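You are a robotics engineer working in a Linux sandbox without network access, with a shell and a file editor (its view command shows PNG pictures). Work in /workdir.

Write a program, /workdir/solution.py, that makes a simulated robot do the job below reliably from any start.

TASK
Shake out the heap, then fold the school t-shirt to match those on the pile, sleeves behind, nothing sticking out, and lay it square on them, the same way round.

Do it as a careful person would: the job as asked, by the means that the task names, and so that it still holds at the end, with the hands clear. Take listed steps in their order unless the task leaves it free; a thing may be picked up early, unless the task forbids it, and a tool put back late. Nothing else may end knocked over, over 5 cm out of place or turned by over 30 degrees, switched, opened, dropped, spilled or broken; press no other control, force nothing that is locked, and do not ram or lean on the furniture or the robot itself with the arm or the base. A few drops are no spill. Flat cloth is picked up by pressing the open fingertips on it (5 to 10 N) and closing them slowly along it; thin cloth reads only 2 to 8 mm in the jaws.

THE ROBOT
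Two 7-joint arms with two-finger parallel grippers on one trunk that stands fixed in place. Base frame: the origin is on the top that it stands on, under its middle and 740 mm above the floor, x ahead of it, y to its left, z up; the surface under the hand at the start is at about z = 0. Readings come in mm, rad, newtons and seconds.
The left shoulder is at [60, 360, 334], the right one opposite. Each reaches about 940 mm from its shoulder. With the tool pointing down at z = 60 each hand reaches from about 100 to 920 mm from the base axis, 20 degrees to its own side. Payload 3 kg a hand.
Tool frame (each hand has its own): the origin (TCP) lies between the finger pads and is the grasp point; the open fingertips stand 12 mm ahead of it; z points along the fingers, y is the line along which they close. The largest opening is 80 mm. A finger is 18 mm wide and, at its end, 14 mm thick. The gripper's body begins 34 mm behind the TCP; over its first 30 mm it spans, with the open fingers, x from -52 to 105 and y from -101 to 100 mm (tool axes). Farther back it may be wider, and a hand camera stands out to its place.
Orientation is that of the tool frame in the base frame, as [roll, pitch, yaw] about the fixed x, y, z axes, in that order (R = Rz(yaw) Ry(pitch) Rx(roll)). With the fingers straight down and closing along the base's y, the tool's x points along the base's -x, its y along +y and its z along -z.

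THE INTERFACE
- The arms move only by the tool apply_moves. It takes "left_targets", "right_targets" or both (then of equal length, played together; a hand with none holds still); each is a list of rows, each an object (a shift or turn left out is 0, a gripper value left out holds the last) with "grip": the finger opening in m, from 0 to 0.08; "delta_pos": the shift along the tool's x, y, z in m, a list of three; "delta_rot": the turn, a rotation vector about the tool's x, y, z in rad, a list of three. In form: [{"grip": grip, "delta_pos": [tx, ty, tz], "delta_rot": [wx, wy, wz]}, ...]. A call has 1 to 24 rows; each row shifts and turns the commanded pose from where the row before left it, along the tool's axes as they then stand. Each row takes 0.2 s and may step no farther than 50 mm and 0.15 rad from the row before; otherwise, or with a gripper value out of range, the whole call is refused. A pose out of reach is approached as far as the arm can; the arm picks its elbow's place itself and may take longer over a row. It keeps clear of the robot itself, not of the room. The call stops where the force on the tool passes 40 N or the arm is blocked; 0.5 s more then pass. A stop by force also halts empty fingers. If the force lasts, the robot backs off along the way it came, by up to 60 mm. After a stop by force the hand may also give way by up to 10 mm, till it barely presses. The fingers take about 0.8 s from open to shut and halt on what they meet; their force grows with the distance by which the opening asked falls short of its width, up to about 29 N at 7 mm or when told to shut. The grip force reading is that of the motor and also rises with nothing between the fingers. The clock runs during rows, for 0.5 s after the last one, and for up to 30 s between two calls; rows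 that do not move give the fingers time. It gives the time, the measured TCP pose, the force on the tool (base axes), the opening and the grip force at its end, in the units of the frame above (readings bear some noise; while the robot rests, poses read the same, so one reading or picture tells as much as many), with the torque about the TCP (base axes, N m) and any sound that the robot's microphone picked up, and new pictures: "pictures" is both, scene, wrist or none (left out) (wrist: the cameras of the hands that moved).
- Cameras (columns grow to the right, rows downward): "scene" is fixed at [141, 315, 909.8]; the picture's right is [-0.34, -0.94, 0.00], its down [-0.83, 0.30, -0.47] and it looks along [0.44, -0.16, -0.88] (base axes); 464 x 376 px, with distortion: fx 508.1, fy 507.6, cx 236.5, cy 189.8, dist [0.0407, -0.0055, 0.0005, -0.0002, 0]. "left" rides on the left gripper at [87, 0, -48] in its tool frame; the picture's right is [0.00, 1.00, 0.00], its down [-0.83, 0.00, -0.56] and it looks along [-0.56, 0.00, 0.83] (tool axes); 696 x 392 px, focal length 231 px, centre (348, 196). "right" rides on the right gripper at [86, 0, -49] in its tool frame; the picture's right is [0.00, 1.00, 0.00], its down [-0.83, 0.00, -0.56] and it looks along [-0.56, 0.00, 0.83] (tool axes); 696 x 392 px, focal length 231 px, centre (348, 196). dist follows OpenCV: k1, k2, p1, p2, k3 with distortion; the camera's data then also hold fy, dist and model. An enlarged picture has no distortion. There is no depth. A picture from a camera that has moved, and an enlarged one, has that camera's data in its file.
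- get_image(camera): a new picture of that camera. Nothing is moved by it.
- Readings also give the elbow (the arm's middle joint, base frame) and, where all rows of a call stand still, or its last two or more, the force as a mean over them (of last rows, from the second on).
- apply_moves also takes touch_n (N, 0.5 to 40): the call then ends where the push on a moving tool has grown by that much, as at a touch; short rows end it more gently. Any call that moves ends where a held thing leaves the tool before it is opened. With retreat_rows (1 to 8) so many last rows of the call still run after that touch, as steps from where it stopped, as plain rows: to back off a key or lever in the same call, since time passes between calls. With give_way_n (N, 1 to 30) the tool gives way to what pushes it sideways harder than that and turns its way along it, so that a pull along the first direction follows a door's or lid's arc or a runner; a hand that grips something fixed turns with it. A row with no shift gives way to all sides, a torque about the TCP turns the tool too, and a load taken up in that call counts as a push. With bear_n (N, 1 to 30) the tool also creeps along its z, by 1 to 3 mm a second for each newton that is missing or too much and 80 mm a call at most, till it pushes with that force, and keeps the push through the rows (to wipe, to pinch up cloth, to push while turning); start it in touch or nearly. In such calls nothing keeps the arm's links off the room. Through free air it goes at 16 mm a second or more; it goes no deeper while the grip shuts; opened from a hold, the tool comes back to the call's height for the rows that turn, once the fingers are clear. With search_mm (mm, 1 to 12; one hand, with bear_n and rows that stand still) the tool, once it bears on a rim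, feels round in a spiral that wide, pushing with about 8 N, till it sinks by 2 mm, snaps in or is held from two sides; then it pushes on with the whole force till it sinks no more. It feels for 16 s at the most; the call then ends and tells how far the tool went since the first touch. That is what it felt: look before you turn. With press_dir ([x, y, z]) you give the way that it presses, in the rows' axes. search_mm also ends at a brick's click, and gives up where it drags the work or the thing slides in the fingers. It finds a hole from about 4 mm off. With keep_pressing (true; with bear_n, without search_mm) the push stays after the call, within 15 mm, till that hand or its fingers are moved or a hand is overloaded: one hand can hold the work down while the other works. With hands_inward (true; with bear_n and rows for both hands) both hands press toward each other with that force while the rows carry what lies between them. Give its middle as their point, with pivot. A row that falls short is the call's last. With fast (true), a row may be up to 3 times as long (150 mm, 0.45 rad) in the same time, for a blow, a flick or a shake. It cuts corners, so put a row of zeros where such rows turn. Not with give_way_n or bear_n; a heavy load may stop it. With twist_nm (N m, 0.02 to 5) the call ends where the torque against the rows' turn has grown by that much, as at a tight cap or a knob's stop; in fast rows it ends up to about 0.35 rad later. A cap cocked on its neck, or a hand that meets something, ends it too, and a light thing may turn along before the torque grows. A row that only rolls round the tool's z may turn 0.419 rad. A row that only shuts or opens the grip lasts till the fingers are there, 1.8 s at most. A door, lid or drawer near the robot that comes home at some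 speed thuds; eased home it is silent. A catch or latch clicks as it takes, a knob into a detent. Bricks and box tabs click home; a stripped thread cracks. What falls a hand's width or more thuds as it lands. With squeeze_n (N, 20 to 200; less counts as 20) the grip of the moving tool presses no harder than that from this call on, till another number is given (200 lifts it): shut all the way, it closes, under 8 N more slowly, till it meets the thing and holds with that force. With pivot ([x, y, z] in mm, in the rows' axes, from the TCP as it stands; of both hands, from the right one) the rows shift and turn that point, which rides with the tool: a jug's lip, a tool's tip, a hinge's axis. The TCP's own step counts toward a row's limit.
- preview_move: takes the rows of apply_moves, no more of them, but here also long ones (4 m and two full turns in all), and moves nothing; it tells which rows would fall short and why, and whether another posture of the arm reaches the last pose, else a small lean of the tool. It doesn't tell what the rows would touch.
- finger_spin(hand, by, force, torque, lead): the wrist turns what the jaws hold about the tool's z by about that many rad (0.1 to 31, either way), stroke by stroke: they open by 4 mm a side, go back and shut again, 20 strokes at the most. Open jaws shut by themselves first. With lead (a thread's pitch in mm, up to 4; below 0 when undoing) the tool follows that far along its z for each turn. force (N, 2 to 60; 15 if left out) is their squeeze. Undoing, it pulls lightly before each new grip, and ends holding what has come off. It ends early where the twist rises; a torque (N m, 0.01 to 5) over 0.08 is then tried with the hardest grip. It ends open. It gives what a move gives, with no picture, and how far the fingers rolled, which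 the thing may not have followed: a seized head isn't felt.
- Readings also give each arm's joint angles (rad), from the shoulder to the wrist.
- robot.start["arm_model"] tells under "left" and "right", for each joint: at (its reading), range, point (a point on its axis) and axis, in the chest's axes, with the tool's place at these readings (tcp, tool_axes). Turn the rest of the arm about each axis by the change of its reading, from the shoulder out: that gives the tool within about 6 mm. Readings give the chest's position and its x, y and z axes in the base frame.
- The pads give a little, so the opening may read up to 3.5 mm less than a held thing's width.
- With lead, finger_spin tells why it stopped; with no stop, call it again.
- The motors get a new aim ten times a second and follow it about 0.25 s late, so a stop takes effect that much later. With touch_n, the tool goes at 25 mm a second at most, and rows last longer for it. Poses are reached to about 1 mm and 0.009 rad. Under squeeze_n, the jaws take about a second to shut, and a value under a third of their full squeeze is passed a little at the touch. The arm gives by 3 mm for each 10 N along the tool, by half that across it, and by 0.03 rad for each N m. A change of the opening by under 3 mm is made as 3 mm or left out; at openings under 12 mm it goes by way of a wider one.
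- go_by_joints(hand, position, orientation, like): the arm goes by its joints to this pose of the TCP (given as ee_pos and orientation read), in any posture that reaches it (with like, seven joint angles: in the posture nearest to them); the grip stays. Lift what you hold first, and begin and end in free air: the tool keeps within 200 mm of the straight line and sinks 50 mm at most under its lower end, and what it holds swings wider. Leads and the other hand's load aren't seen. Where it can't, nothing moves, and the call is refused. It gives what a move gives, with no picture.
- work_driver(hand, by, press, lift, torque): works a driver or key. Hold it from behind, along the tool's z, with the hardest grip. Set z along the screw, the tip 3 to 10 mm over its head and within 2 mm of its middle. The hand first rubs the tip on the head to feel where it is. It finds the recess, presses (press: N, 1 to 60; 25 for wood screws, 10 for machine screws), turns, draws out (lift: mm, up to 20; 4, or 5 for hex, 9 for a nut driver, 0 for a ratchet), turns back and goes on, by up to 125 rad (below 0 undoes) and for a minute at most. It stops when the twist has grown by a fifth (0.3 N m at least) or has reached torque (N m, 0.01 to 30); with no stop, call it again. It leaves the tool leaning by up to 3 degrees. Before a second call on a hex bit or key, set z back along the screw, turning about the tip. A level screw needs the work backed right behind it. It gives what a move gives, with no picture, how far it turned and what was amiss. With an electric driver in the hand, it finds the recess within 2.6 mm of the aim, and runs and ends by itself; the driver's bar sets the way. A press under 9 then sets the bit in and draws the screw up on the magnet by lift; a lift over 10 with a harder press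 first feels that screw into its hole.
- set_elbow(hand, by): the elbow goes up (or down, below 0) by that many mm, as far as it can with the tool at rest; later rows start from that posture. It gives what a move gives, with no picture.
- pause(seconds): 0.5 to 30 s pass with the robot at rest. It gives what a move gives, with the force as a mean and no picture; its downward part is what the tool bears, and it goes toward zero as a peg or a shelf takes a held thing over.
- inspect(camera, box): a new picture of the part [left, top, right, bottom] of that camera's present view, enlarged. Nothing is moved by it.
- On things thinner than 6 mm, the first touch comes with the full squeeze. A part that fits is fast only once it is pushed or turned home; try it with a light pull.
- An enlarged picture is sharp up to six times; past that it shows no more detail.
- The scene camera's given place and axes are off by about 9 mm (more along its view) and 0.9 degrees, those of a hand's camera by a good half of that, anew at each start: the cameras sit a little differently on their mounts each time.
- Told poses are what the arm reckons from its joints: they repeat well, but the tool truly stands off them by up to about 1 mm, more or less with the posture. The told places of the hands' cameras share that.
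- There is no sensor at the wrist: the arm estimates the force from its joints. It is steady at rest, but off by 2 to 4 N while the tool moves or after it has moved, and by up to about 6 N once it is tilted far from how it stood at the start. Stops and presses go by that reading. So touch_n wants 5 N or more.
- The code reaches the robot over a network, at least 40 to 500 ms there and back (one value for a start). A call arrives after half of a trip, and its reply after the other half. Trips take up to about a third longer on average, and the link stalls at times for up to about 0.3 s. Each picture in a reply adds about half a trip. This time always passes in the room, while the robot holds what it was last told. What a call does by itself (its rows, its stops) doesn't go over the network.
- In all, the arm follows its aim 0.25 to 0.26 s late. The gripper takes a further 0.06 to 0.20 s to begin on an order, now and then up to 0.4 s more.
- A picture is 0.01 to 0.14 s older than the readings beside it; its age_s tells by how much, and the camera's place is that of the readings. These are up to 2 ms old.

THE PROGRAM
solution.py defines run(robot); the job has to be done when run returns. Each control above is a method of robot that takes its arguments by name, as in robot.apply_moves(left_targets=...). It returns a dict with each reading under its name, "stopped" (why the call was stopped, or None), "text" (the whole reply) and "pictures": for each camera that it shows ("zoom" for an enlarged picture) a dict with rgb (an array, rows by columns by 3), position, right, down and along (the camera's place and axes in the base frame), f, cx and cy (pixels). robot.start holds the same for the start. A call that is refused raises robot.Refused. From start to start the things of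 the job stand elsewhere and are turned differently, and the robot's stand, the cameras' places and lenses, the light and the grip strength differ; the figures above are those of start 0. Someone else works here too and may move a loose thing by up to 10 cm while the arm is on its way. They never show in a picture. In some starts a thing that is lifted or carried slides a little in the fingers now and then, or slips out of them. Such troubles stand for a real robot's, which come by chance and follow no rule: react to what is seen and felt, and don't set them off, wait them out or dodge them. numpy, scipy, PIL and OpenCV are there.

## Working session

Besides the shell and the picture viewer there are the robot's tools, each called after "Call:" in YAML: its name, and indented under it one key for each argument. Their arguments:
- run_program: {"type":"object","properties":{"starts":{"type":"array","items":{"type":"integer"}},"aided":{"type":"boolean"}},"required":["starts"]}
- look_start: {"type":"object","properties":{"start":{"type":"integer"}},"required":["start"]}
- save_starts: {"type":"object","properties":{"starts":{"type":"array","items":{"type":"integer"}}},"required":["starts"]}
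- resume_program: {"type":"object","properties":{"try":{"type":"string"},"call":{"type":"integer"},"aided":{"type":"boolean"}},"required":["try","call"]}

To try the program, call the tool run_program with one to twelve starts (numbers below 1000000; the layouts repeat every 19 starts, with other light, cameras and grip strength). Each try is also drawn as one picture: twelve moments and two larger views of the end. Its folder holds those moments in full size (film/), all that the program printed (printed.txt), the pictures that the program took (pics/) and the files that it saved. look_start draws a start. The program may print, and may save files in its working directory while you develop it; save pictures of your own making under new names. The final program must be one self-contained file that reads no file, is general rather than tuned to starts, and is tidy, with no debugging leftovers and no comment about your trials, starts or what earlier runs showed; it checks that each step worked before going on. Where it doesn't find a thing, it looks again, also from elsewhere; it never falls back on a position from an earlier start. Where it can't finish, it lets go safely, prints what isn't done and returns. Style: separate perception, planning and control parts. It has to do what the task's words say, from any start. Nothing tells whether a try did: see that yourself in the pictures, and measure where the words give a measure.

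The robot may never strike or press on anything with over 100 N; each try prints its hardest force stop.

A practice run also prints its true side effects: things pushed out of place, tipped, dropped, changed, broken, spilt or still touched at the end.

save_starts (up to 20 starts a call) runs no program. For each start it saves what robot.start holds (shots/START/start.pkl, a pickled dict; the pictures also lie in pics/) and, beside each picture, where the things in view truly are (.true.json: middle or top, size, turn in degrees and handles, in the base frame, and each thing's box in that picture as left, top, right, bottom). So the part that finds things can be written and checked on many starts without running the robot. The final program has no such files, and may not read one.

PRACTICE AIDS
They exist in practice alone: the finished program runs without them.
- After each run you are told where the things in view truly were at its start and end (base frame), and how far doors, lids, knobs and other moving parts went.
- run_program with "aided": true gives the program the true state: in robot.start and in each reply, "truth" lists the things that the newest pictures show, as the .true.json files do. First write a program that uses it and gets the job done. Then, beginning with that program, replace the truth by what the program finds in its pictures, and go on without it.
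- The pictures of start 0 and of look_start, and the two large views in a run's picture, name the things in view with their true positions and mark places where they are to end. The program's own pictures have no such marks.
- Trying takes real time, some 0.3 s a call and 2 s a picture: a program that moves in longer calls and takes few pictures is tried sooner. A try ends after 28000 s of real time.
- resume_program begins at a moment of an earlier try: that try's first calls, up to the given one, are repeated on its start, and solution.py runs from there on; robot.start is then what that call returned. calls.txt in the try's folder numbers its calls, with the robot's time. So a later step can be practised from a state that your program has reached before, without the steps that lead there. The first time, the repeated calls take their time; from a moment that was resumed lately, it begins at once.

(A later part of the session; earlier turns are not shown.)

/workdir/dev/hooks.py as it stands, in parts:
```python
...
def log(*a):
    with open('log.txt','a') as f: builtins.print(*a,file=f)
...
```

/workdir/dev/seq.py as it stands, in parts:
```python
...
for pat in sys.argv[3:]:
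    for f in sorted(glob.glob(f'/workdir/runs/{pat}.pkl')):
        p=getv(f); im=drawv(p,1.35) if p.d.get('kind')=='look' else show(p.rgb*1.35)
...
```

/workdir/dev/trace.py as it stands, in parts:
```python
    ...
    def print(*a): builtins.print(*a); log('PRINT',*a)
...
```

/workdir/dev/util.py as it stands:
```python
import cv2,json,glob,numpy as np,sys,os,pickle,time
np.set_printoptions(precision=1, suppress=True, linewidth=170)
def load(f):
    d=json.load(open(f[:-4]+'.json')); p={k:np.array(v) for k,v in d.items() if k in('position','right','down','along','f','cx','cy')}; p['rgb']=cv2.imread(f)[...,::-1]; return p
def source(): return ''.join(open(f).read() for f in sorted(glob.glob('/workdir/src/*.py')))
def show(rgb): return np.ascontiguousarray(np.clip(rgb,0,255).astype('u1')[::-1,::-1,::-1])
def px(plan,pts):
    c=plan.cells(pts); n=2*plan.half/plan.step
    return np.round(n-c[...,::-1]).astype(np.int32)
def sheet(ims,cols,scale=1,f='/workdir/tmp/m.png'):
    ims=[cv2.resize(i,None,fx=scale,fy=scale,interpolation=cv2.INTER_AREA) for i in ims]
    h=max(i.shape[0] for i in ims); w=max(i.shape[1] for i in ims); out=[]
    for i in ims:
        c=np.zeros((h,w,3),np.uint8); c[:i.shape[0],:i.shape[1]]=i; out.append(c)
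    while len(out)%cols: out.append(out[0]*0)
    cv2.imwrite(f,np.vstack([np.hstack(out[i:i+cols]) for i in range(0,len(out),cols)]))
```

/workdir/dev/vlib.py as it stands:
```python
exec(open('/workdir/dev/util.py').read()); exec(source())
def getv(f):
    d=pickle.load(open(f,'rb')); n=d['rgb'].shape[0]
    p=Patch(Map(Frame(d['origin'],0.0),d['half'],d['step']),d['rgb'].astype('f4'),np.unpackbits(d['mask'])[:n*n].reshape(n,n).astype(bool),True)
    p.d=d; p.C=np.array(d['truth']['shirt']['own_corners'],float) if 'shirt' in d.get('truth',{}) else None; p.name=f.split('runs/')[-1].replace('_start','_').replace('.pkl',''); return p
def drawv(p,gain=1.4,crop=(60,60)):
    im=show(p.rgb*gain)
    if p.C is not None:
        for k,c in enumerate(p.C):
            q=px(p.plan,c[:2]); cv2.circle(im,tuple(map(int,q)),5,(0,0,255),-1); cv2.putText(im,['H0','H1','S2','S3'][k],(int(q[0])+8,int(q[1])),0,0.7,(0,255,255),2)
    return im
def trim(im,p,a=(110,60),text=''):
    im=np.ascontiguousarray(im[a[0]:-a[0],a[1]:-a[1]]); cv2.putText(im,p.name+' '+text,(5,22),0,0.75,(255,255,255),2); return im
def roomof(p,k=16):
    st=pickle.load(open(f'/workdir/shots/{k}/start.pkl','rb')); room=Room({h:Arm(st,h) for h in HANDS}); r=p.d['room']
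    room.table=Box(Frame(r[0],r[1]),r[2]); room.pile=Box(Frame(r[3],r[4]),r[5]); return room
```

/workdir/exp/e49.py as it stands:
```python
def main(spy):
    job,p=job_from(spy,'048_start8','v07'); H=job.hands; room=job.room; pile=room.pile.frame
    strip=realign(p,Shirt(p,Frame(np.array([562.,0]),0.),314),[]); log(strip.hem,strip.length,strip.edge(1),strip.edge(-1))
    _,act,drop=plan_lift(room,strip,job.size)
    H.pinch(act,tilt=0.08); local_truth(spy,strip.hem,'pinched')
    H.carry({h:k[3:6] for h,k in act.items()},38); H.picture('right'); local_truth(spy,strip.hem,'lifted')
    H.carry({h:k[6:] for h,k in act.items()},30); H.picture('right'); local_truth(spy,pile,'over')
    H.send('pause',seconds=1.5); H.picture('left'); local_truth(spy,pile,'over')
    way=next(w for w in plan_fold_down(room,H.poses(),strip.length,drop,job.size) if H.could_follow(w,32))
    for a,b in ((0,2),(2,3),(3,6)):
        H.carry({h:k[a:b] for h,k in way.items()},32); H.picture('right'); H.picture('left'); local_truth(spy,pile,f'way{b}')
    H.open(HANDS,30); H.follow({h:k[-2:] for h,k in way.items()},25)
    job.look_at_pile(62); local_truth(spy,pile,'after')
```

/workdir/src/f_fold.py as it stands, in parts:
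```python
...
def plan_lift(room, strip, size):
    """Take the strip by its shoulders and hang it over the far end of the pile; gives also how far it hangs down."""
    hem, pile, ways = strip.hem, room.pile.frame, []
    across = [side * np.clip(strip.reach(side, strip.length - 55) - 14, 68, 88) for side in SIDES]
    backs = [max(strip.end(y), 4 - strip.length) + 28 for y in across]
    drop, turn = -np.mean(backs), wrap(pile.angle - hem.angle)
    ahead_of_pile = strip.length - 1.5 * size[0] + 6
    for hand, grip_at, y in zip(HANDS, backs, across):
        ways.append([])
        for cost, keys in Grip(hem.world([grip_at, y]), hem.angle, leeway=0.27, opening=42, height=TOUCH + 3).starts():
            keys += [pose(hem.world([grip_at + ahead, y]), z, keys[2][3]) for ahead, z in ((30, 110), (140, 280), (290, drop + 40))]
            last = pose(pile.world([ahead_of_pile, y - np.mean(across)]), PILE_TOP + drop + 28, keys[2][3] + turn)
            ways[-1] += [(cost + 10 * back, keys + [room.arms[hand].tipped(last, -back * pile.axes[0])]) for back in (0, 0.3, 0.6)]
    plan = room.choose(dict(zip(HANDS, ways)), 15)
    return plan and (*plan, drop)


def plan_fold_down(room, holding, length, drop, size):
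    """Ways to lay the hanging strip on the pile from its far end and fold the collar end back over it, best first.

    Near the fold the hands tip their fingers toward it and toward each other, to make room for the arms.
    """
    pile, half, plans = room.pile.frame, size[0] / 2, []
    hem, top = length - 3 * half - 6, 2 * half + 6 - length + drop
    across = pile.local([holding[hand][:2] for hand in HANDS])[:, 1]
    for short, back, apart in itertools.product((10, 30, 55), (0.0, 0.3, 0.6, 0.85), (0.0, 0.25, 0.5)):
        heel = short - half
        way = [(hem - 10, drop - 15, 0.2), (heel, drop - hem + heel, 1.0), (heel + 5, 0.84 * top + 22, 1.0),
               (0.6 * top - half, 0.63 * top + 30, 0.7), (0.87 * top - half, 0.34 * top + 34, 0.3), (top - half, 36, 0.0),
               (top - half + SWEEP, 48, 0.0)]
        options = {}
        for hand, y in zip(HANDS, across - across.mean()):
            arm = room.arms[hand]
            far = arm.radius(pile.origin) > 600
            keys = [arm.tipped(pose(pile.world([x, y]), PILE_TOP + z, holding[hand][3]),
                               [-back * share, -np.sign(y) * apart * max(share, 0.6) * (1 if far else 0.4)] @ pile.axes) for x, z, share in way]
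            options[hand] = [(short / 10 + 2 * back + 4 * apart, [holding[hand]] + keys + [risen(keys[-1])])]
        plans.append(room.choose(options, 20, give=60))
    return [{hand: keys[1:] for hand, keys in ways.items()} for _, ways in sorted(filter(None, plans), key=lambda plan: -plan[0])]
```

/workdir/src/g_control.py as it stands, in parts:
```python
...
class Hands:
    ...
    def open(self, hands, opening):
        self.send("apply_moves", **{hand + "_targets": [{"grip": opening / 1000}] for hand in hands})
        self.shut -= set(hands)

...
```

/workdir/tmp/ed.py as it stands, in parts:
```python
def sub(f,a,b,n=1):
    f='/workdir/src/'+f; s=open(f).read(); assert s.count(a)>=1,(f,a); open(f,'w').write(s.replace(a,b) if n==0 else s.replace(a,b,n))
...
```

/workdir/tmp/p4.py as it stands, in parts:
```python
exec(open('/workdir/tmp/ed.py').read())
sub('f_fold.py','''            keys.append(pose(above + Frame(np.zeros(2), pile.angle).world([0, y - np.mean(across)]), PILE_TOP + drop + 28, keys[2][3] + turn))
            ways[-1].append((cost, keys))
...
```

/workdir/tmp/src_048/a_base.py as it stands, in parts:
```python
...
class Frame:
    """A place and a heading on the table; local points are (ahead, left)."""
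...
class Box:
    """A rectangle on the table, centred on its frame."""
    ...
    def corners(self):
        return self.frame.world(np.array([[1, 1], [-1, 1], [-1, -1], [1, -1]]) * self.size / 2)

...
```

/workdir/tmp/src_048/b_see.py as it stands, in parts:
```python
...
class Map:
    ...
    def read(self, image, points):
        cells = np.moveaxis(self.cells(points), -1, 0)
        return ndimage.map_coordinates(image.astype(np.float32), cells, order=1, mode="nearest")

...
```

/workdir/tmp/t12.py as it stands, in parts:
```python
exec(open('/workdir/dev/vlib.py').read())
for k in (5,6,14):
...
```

View /workdir/tmp/m.png

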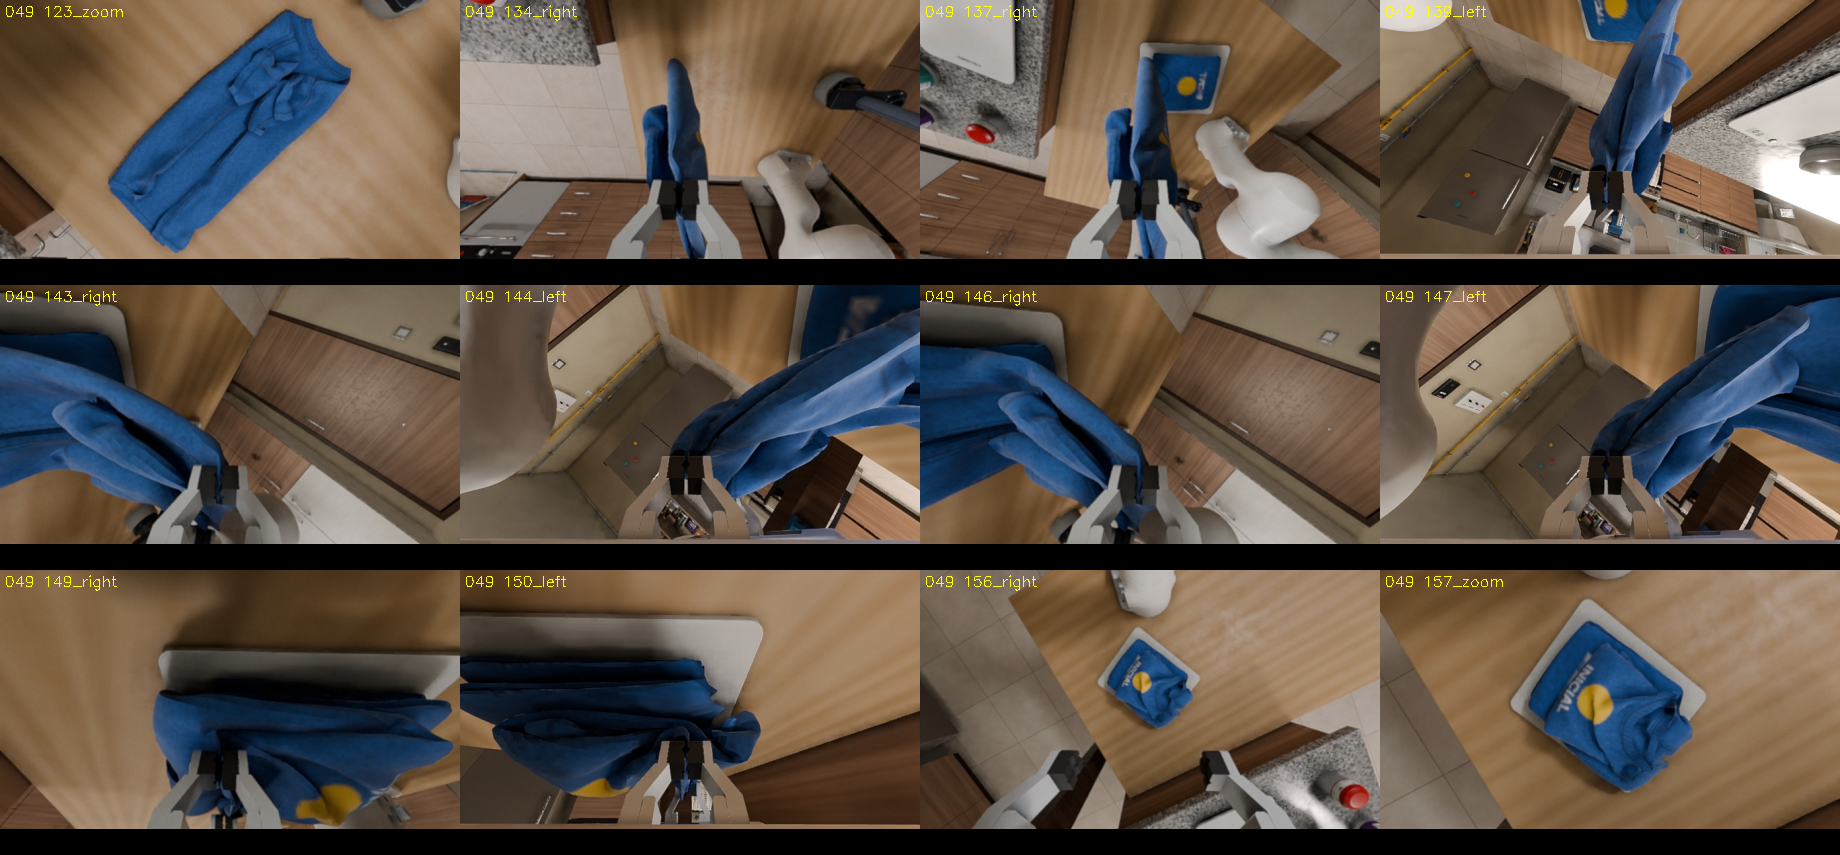

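```bash
cd /workdir; cat > tmp/p5.py <<'E'
exec(open('/workdir/tmp/ed.py').read())
sub('f_fold.py','ahead_of_pile = strip.length - 1.5 * size[0] + 6','ahead_of_pile = strip.length - 1.5 * size[0] - 30')
sub('f_fold.py','PILE_TOP + drop + 28','PILE_TOP + drop + 42')
sub('f_fold.py','way = [(hem - 10, drop - 15, 0.2), (heel, drop - hem + heel, 1.0)','way = [(hem - 50, drop - 5, 0.2), (heel, drop + 25 - hem + heel, 1.0)')
E
python3 tmp/p5.py; sed -i "s/H.picture('right'); H.picture('left'); local/local/; s/H.picture('right'); local/local/; s/H.picture('left'); local/H.picture('right'); local/" exp/e49.py; sed -i "s/for a,b in ((0,2),(2,3),(3,6)):/for a,b in ((0,1),(1,3),(3,6)):/; s/H.carry({h:k\[a:b\] for h,k in way.items()},32); /H.carry({h:k[a:b] for h,k in way.items()},32); H.picture('right'); /" exp/e49.py; ./mk.sh dev/hooks.py dev/trace.py exp/e49.py; cat > tmp/last.py <<'E'
exec(open('/workdir/dev/vlib.py').read())
ims=[]
for pat in sys.argv[3:]:
  for f in sorted(glob.glob(f'/workdir/runs/{pat}.pkl')):
    p=getv(f); im=show(p.rgb*1.2); n=im.shape[0]//2; r=p.d['room']; B=Box(Frame(r[3],r[4]),np.array([229,189.]))
    cv2.polylines(im,[px(p.plan,B.corners())],True,(0,0,255),1)
    im=np.ascontiguousarray(im[n-165:n+165,n-150:n+150]); cv2.putText(im,p.name,(4,16),0,0.55,(0,0,0),2); ims.append(im)
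sheet(ims,int(sys.argv[1]),float(sys.argv[2]))
E
```

```text
(no output)
```

Call:
resume_program:
  try: "048_start8"
  call: 98
  aided: true

```text
start 8: the program ran to its end; ended at 265 s after 26 calls; force stops 0; side effects: none; picture: runs/050_start8/film.png
truly, at the start (base frame, mm): blue school t-shirt middle [502.0, 271.0, 32.0], its own corners (two of the hem, then the upper outer ends) [[423.0, 277.0, 1.0], [496.0, 275.0, 1.0], [538.0, 166.0, 1.0], [459.0, 354.0, 1.0]], the middle of its top edge [582.0, 237.0, 5.0], 21% lying open; dial middle [750.0, -190.0, 208.0], turned to 0.0 degrees (shut 0.0, open 355.0); kitchen timer middle [750.0, -190.0, 177.0], turned 0.0 degrees; empty can middle [920.0, -150.0, 219.0], turned 0.0 degrees
truly, at the end (base frame, mm): blue school t-shirt middle [300.0, -503.0, 63.0], its own corners (two of the hem, then the upper outer ends) [[383.0, -435.0, 61.0], [396.0, -499.0, 58.0], [331.0, -518.0, 63.0], [205.0, -436.0, 49.0]], the middle of its top edge [392.0, -442.0, 83.0], 27% lying open; folded school t-shirt middle [306.0, -486.0, 39.0], turned -64.0 degrees; folded school t-shirt middle [303.0, -486.0, 18.0], turned -67.0 degrees; laundry board middle [302.0, -485.0, 4.0], turned -65.0 degrees
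truly, parts that move: dial turns from 0 (shut) to 355 (open) degrees: 0 at the start, 0 to 0 on the way, 0 at the end
```

```bash
cd /workdir; grep -v "^#" runs/050_start8/log.txt | cut -c1-250; python3 tmp/last.py 2 2 049_start8/v00 050_start8/v00
```

```text
   realign 0.0s (array([563.8,  11.8]), np.float64(0.04), 433, array([96. , 86.4, 90.7, 89.5, 88. , 87.1, 86.1, 87.5, 88.1, 84.6]), array([80.2, 86.5, 91. , 92.4, 91.8, 91.4, 89.5, 84.9, 81.3, 77.8]))
Frame(origin=array([563.8,  11.8]), angle=np.float64(0.04090960418397894)) 433.3033175671195 [94.4 89.9 90.4 89.1 88.  87.1 86.5 87.1 87.6 87.4] [82.7 88.1 91.8 92.3 91.8 91.3 90.5 85.4 82.8 79.3]
   plan_lift 0.1s (1, {'left': array([164.2,  66.6,  18. ,  -1.5,   0. ,   0. ]), 'right': array([175.1, -72.1,  18. ,   1.6,   0. ,   0. ])}, np.float64(394.37955909735547))
   pinched H0[-1 42 13] H1[-29 -41  14] S2[-353  -44   22] S3[-297   31   26] N[-412    6    9] C[-226   -3    8] top 38.0
   lifted H0[-81  19   7] H1[-84 -33  32] S2[-62 -62 318] S3[-95  97 262] N[-126    6  421] C[-98  -5 236] top 439.0
   over H0[92 17 62] H1[ 98 -28  87] S2[111 -66 368] S3[ 66  91 317] N[ 46   1 476] C[ 76  -8 290] top 492.0
   over H0[78 17 61] H1[ 83 -32  86] S2[107 -68 368] S3[ 60  92 317] N[ 46   1 476] C[ 68  -9 290] top 492.0
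   plan_fold_down 0.1s 8
    left hand would fall short: row 9, 10 (row 9: the arm would meet the other arm; short by 11.0 mm and 0.035 rad; another posture of the arm reaches the last pose)|right hand would fall short: row 10 (row 10: the arm would meet the other arm; short
   PREVIEW False {'left': [182.77, -470.39, 274.58, -1.12, -0.5, -0.73], 'right': [244.29, -596.38, 274.58, 2.02, 0.27, -0.81]}
    every row is in reach
   PREVIEW True {'left': [200.74, -461.62, 294.58, -1.12, -0.72, -0.68], 'right': [262.26, -587.6, 294.58, 2.02, 0.42, -0.76]}
   way1 H0[81 17 52] H1[ 82 -34  62] S2[ 80 -76 323] S3[ 42  95 272] N[ 21   1 429] C[ 47 -11 246] top 448.0
   way3 H0[83 13 60] H1[ 76 -51  69] S2[-63 -75 108] S3[-79  80  67] N[-94   5 236] C[-68 -11  98] top 248.0
   way6 H0[95 14 61] H1[ 80 -49  57] S2[ 12 -38  63] S3[-66  92  51] N[65  2 91] C[ -9 -11  63] top 98.0
LOOK v00 look_at_pile(62,) call 26 t=265 after ['fold'] area 39509
   shirt [[383.0, -435.0, 61.0], [396.0, -499.0, 58.0], [331.0, -518.0, 63.0], [205.0, -436.0, 49.0]] neck [392.0, -442.0, 83.0] open 0.27 top 90.0 c [300.0, -503.0, 63.0] [('top', [306.0, -486.0], None), ('low', [303.0, -486.0], None)]
   PACKET [ 310.9 -496.2] 26.7 [212.4 194.7] excess 9 disc [-15.7  -5.4] fill 0.96 []
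   after H0[94 14 61] H1[ 78 -49  58] S2[ 11 -38  63] S3[-66  91  49] N[99  4 83] C[-10 -11  63] top 90.0
END
```

View /workdir/tmp/m.png

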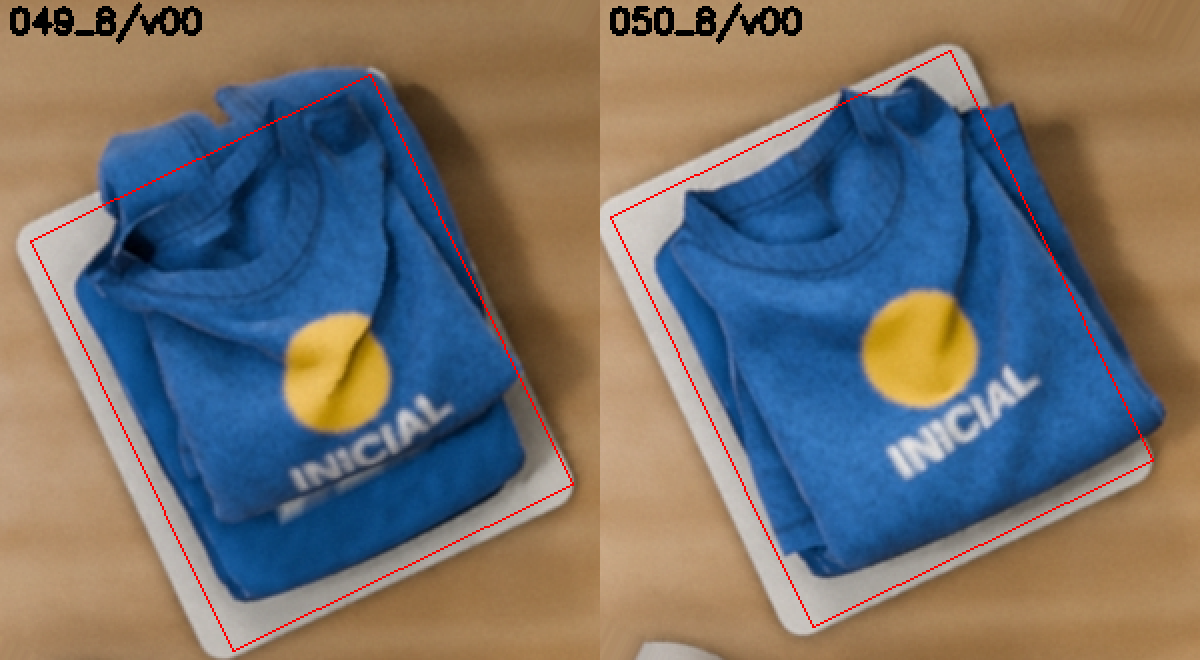

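```bash
cd /workdir; python3 - <<'E'
import glob,re
for f in sorted(glob.glob('/workdir/runs/0[34][0789]_start*/log.txt')):
    L=open(f).read().split('\n')
    for i,l in enumerate(L):
        if 'plan_half_fold' in l and 'None' not in l and L[i+1].startswith('#'):
            j=i+1; out=[]
            while j<len(L) and not L[j].startswith('LOOK'):
                if 'bear_n' in L[j]: out.append(re.sub(r' q(\[.*?\])?','',L[j].split(' ',4)[4])[:100])
                j+=1
            print(f.split('/')[-2],out)
E
python3 - <<'E'
exec(open('/workdir/dev/vlib.py').read())
ims=[]
for k,v in ((8,7),(0,12),(12,11),(16,9),(15,12)):
    p=getv(f'/workdir/runs/048_start{k}/v{v:02d}.pkl'); im=show(p.rgb*1.3); n=im.shape[0]//2; ims.append(im[n-240:n+240,n-130:n+130])
sheet(ims,5,1.45)
E
```

```text
040_start0 ['l:[199  66  17] F[-2 -1  6] w0.0 r:[203 -72  17] F[-2  0  5] w3.2 ', 'l:[208  66  18] F[0 1 5] w3.2 ']
040_start10 ['l:[207  74  18] F[2 0 8] w6.0 r:[247 -45  20] F[-2  0  7] w6.0 ']
040_start12 ['l:[167  58  17] F[-1  0  5] w3.2 r:[175 -92  17] F[0 0 6] w4.8 ']
040_start13 ['l:[180 122  18] F[-2  0  6] w1.7 r:[183  -9  18] F[-2 -3  5] w5.9 ']
040_start2 ['l:[184 136  18] F[-1 -1 10] w0.8 r:[206  -7  17] F[-3  1  6] w3.8 ', 'l:[194 138  19] F[ 2 -2  3] w0.2 ']
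040_start2 ['l:[193 140  19] F[ 1 -4  3] w0.0 r:[212   0  16] F[-4 -1  5] w4.5 ', 'l:[201 141  19] F[-2 -2  5] w0.6 ']
040_start2 ['l:[210 145  18] F[-1 -4  5] w0.0 r:[228   2  16] F[-4  1  6] w7.4 ', 'l:[211 145  20] F[ 0 -3  3] w2.1 stopped in row 7 (left hand): the arm was blocked (arm near the oth']
040_start6 ['l:[177  48  17] F[-2 -2  6] w2.5 r:[ 201 -103   17] F[-2  1  5] w5.8 ']
040_start8 ['l:[189  61  16] F[0 0 6] w1.1 r:[168 -88  17] F[-3 -1  8] w3.8 ']
048_start0 ['l:[208  55  17] F[-2  0  3] w2.6 r:[198 -81  17] F[-2 -1  5] w3.8 ']
048_start12 ['l:[156  27  16] F[0 1 5] w3.6 r:[ 170 -109   18] F[ 1 -1  6] w4.0 ']
048_start15 ['l:[155  68  19] F[-1  0  3] w2.9 r:[148 -76  17] F[-2  0  5] w3.7 ']
048_start16 ['l:[171  54  16] F[-4  0  4] w3.8 r:[162 -82  18] F[-2 -2  4] w3.7 ']
048_start8 ['l:[164  67  16] F[-4  0  6] w0.3 r:[176 -72  17] F[-3  3  7] w4.3 ', 'l:[173  67  17] F[-3  1  4] w2.4 ']
```

View /workdir/tmp/m.png

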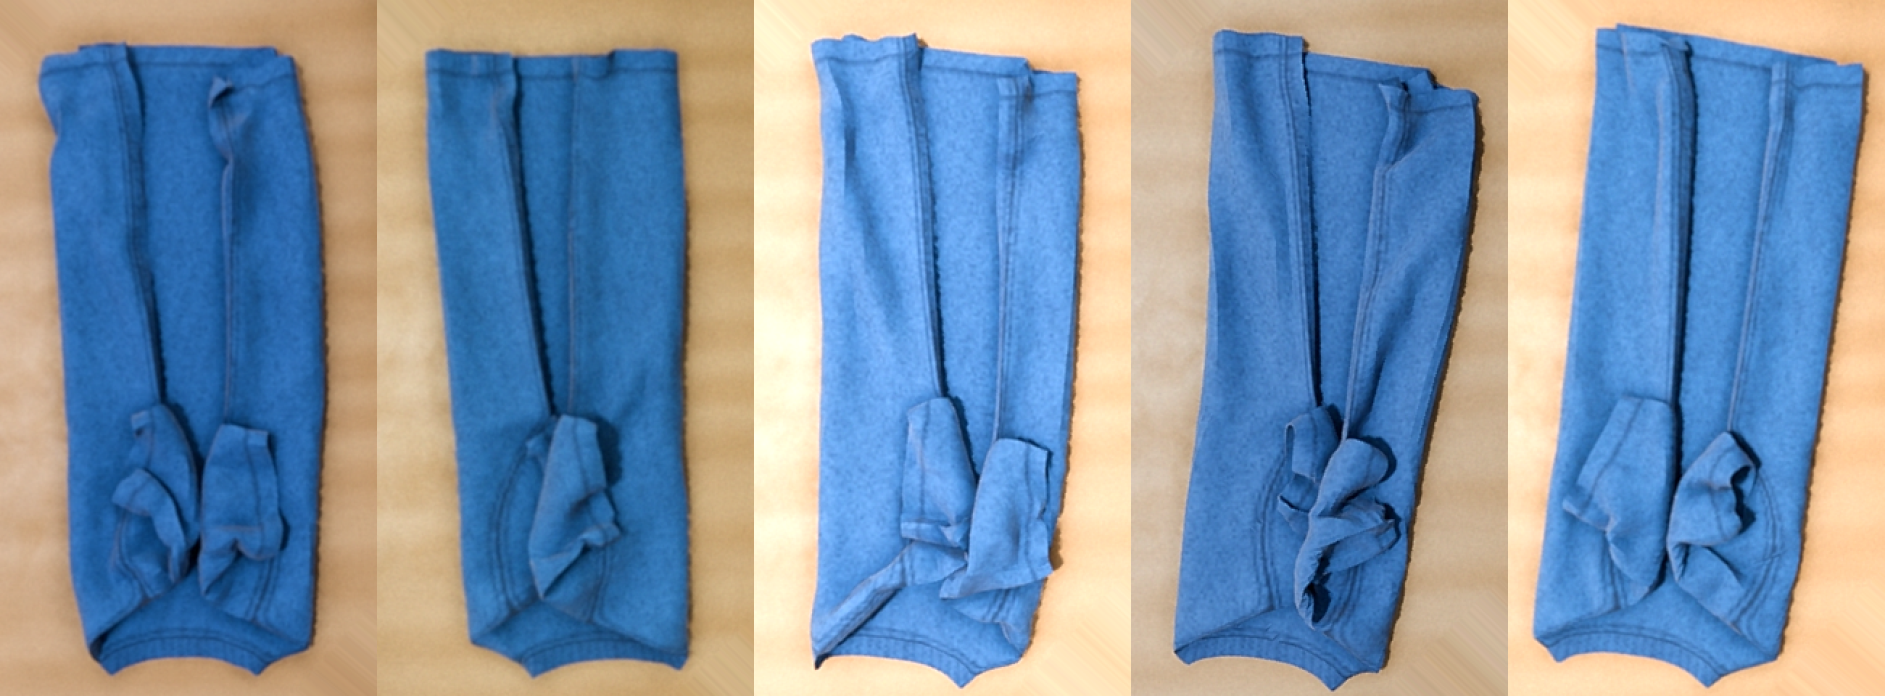

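```bash
cd /workdir; ls; wc -l src/*.py; cat mk.sh; cat src/a_base.py
```

```text
__pycache__
cat.py
dev
exp
grid.py
mk.sh
mont.py
pics
runs
shots
solution.py
src
start0
tmp
   78 src/a_base.py
  211 src/b_see.py
  165 src/c_read.py
  271 src/d_arm.py
  178 src/e_plan.py
  137 src/f_fold.py
  201 src/g_control.py
  296 src/h_job.py
 1537 total
#!/bin/bash
cat /workdir/src/*.py "$@" > /workdir/solution.py; python3 -m py_compile /workdir/solution.py
"""Shake out a t-shirt, fold it like those on the pile and lay it on them.

Lengths are in mm and angles in rad, in the robot's base frame. The file has
five parts: geometry, perception, planning, control and the job itself.
"""
import contextlib
import itertools
from dataclasses import dataclass

import cv2
import numpy as np
from scipy import ndimage, optimize, signal, stats
from scipy.spatial.transform import Rotation

HANDS = ("left", "right")


class Trouble(Exception):
    """A step did not work; the job looks again and goes on from what it sees."""


# ------------------------------------------------------------------ geometry

def unit(angle):
    return np.stack([np.cos(angle), np.sin(angle)], -1)


def heading(vector):
    vector = np.asarray(vector)
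    return np.arctan2(vector[..., 1], vector[..., 0])


def wrap(angle, about=0.0, period=2 * np.pi):
    return (angle - about + period / 2) % period - period / 2 + about


def norm(vector):
    return np.linalg.norm(vector, axis=-1)


@dataclass
class Frame:
    """A place and a heading on the table; local points are (ahead, left)."""
    origin: np.ndarray
    angle: float

    @property
    def axes(self):
        return unit(self.angle + np.array([0, np.pi / 2]))

    def world(self, points):
        return self.origin + np.asarray(points, float) @ self.axes

    def local(self, points):
        return (np.asarray(points, float) - self.origin) @ self.axes.T


@dataclass
class Box:
    """A rectangle on the table, centred on its frame."""
    frame: Frame
    size: np.ndarray

    def corners(self):
        return self.frame.world(np.array([[1, 1], [-1, 1], [-1, -1], [1, -1]]) * self.size / 2)

    def distance(self, points):
        """Distance from the outline, below zero inside."""
        over = np.abs(self.frame.local(points)) - self.size / 2
        return norm(np.maximum(over, 0)) + np.minimum(over.max(-1), 0)

    def grown(self, by):
        return Box(self.frame, self.size + 2 * by)

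    @staticmethod
    def between(frame, low, high):
        low, high = np.asarray(low, float), np.asarray(high, float)
        return Box(Frame(frame.world((low + high) / 2), frame.angle), high - low)
```

```bash
cd /workdir; cat src/b_see.py
```

```text
# ---------------------------------------------------------------- perception

RING_STEP = 2.0     # spacing of the points of an outline
PILE_TOP = 50.0


@dataclass
class Map:
    """A square top view of a level plane; rows run ahead, columns to the left."""
    frame: Frame
    half: float
    step: float = 1.0

    def points(self):
        ticks = np.arange(-self.half, self.half + self.step / 2, self.step)
        return self.frame.world(np.stack(np.meshgrid(ticks, ticks, indexing="ij"), -1))

    def world(self, cells):
        return self.frame.world(np.asarray(cells) * self.step - self.half)

    def cells(self, points):
        return (self.frame.local(points) + self.half) / self.step

    def read(self, image, points):
        cells = np.moveaxis(self.cells(points), -1, 0)
        return ndimage.map_coordinates(image.astype(np.float32), cells, order=1, mode="nearest")

    def draw(self, picture, z=0.0):
        """The picture laid out on the plane at height z, and where it covers it."""
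        column, row, seen = project(picture, self.points(), z)
        rgb = cv2.remap(np.ascontiguousarray(picture["rgb"]), column.astype(np.float32),
                        row.astype(np.float32), cv2.INTER_CUBIC, borderMode=cv2.BORDER_REPLICATE)
        return rgb.astype(np.float32), seen


def project(picture, points, z):
    """Column and row of table points at height z, and whether they are in view."""
    rays = np.concatenate([points, np.full_like(points[..., :1], z)], -1) - picture["position"]
    depth = np.maximum(rays @ picture["along"], 1.0)
    column = picture["cx"] + picture["f"] * (rays @ picture["right"]) / depth
    row = picture["cy"] + picture["f"] * (rays @ picture["down"]) / depth
    rows, columns = picture["rgb"].shape[:2]
    return column, row, (column > 1) & (column < columns - 2) & (row > 1) & (row < rows - 2)


def corrected(picture, mount):
    """The picture with its camera turned and shifted as it truly sits: a rotation vector and a shift, in its own axes."""
    axes = np.array([picture[name] for name in ("right", "down", "along")], float)
    right, down, along = Rotation.from_rotvec(mount[:3]).as_matrix().T @ axes
    return {**picture, "position": picture["position"] + mount[3:] @ axes, "right": right, "down": down, "along": along}


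def fit_mount(sightings):
    """How a camera truly sits, from (picture, point) sightings of one mark on top of the pile."""
    pixels = [project(picture, point, PILE_TOP)[:2] for picture, point in sightings]

    def misfit(values):
        errors = [np.subtract(project(corrected(picture, values[:6]), values[6:8], values[8])[:2], pixel)
                  for (picture, _), pixel in zip(sightings, pixels)]
        return np.r_[np.ravel(errors) / 0.6, values[:3] / 0.01, values[3:6] / 5, (values[8] - PILE_TOP) / 2]

    guess = np.r_[np.zeros(6), sightings[0][1], PILE_TOP]
    return optimize.least_squares(misfit, guess, x_scale=[0.01] * 3 + [5] * 6, loss="soft_l1", f_scale=2).x[:6]


def log_colour(rgb, blur):
    return np.log(cv2.GaussianBlur(rgb, (0, 0), blur) + 6)


def is_blue(rgb, blur=1.0):
    colour = log_colour(rgb, blur)
    return colour[..., 2] - colour[..., 0] > 0.28


def room_angle(pictures, centre):
    """The heading, up to quarter turns, that most straight lines around a point share."""
    plan = Map(Frame(centre, 0.0), 700, 4)
    weight = np.zeros(180)
    for picture in pictures:
        rgb, seen = plan.draw(picture)
        grey = log_colour(rgb, 1.5).mean(-1)
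        slope = np.stack(np.gradient(grey), -1)[ndimage.binary_erosion(seen, iterations=5)]
        bins = np.round(heading(slope) / (np.pi / 2) * 180).astype(int) % 180
        weight += np.bincount(bins, np.minimum(norm(slope), 0.04), 180)
    return wrap(ndimage.gaussian_filter1d(weight, 2, mode="wrap").argmax() * np.pi / 360, 0, np.pi / 2)


def table_region(picture, plan):
    """The smooth, warm-coloured stretch that surrounds the robot's foot, and what is in view."""
    colour = log_colour(picture["rgb"].astype(np.float32), 1.3)
    warmth = colour[..., 0] - colour[..., 2]
    grey = np.percentile(warmth[warmth > -0.2], 20)
    slope = np.hypot(*np.gradient(colour[..., 0]))
    smooth = ndimage.binary_opening((slope < 0.035) & (warmth > grey + 0.25), np.ones((5, 5)))
    column, row, seen = project(picture, plan.points(), 0.0)
    labels = ndimage.map_coordinates(ndimage.label(smooth)[0], [row, column], order=0) * seen
    near = labels[(norm(plan.points()) < 400) & (labels > 0)]
    return labels == (np.bincount(near).argmax() if len(near) else -1), seen


def find_table(pictures):
    """The table top, as far as the pictures agree on it, or None."""
    plan = Map(Frame(np.zeros(2), 0.0), 1200, 5)
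    votes, views = np.sum([table_region(picture, plan) for picture in pictures], 0)
    points = plan.points()[votes >= np.clip(views, 1, 2)]
    if len(points) * plan.step ** 2 < 1e5:
        return None
    frame = Frame(np.zeros(2), room_angle(pictures, points.mean(0)))
    low, high = np.percentile(frame.local(points), [0.1, 99.9], 0)
    return Box.between(frame, low, high).grown(10)


@dataclass
class Patch:
    """One connected piece of blue cloth in a top view."""
    plan: Map
    rgb: np.ndarray
    mask: np.ndarray
    whole: bool

    def __post_init__(self):
        self.area = self.mask.sum() * self.plan.step ** 2
        self.centre = self.plan.world(np.argwhere(self.mask).mean(0))
        contours = cv2.findContours(self.mask.astype(np.uint8), cv2.RETR_EXTERNAL, cv2.CHAIN_APPROX_NONE)[0]
        ring = self.plan.world(max(contours, key=len)[:, 0, ::-1])
        ring = ndimage.gaussian_filter1d(ring, 1.5, axis=0, mode="wrap")
        if cv2.contourArea(ring.astype(np.float32), True) < 0:
            ring = ring[::-1]
        along = np.r_[0, np.cumsum(norm(np.diff(ring, axis=0)))]
        ticks = np.arange(0, along[-1], RING_STEP)
        self.ring = np.stack([np.interp(ticks, along, c) for c in ring.T], -1)

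    def box(self):
        """The smallest rectangle around it, heading along its longer sides."""
        centre, size, degrees = cv2.minAreaRect(self.ring.astype(np.float32))
        angle = np.radians(degrees) + (np.pi / 2 if size[0] < size[1] else 0)
        return Box(Frame(np.array(centre), angle), np.array(sorted(size, reverse=True)))

    def marks(self):
        """The points of the chest print that show: those of the disc, and those of the lettering."""
        colour = log_colour(self.rgb, 0.8 / self.plan.step)
        inner = ndimage.binary_erosion(self.mask, iterations=max(1, int(4 / self.plan.step)))
        pale = inner & (colour[..., 0] > np.median(colour[..., 0][self.mask]) + 0.6)
        warmth = colour[..., 0] - colour[..., 2]
        disc = ndimage.binary_opening(pale & (warmth > 0.35), iterations=max(1, int(2 / self.plan.step)))
        rim = ndimage.binary_dilation(disc, iterations=max(2, int(7 / self.plan.step)))
        return [self.plan.world(np.argwhere(m)) for m in (disc, pale & ~rim & (warmth > -0.3))]


def hidden_by(box, picture, points, z):
    """Which points at height z the pile hides from a camera."""
    eye = np.asarray(picture["position"])
    shares = [(eye[2] - height) / (eye[2] - z) for height in (z, PILE_TOP / 2, PILE_TOP + 4)]
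    return np.min([box.distance(eye[:2] + (points - eye[:2]) * share) for share in shares], 0) < 15


def find_patches(picture, plan, z, allowed=None):
    """The pieces of blue cloth in a picture, taken to lie at height z, largest first."""
    rgb, seen = plan.draw(picture, z)
    blue = is_blue(rgb, 1.0 / plan.step) & seen
    if allowed is not None:
        blue &= allowed(plan.points())
    labels, count = ndimage.label(ndimage.binary_opening(ndimage.binary_fill_holes(blue), iterations=2))
    unseen = ~ndimage.binary_erosion(seen, iterations=3)
    masks = [labels == k for k in range(1, count + 1)]
    patches = [Patch(plan, rgb, m, not (m & unseen).any()) for m in masks if m.sum() * plan.step ** 2 > 6000]
    return sorted(patches, key=lambda patch: -patch.area)


def printed_box(patch):
    """The rectangle of a folded shirt that lies front up, heading toward its collar, or None."""
    box = patch.box()
    disc, letters = patch.marks()
    cell = patch.plan.step ** 2
    if len(disc) * cell < 500 or len(letters) * cell < 100 or patch.area < 0.8 * box.size.prod():
        return None
    quarters = round(wrap(heading(disc.mean(0) - np.median(letters, 0)) - box.frame.angle) / (np.pi / 2))
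    size = box.size[::-1] if quarters % 2 else box.size
    return Box(Frame(box.frame.origin, wrap(box.frame.angle + quarters * np.pi / 2)), size)


def find_pile(patches):
    """The pile among the patches: a folded shirt with a pale board showing around it."""
    for patch in patches:
        box = printed_box(patch)
        if box is None or not patch.whole or not 150 < box.size.min() < box.size.max() < 310:
            continue
        colour = log_colour(patch.rgb, 0.5)
        warmth = colour[..., 0] - colour[..., 2]
        away = box.distance(patch.plan.points())
        board, beyond = warmth[(away > 2) & (away < 14)], warmth[(away > 45) & (away < 70)]
        if np.percentile(board, 35) < np.median(beyond) - 0.15:
            return box
    return None


def find_tips(patch):
    """Where the outline comes to a point, as indices of the ring."""
    ring, span = patch.ring, int(30 / RING_STEP)
    turn = wrap(heading(np.roll(ring, -span, 0) - ring) - heading(ring - np.roll(ring, span, 0)))
    peaks = signal.find_peaks(np.tile(turn, 3), height=0.6, distance=span * 0.8)[0] - len(ring)
    return peaks[(peaks >= 0) & (peaks < len(ring))]


def inward(patch, point):
    """The heading from a point of the outline into the cloth."""
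    cells = np.argwhere(patch.mask)
    near = cells[norm(cells - patch.plan.cells(point)) * patch.plan.step < 45]
    return heading(patch.plan.world(near.mean(0)) - point)
```

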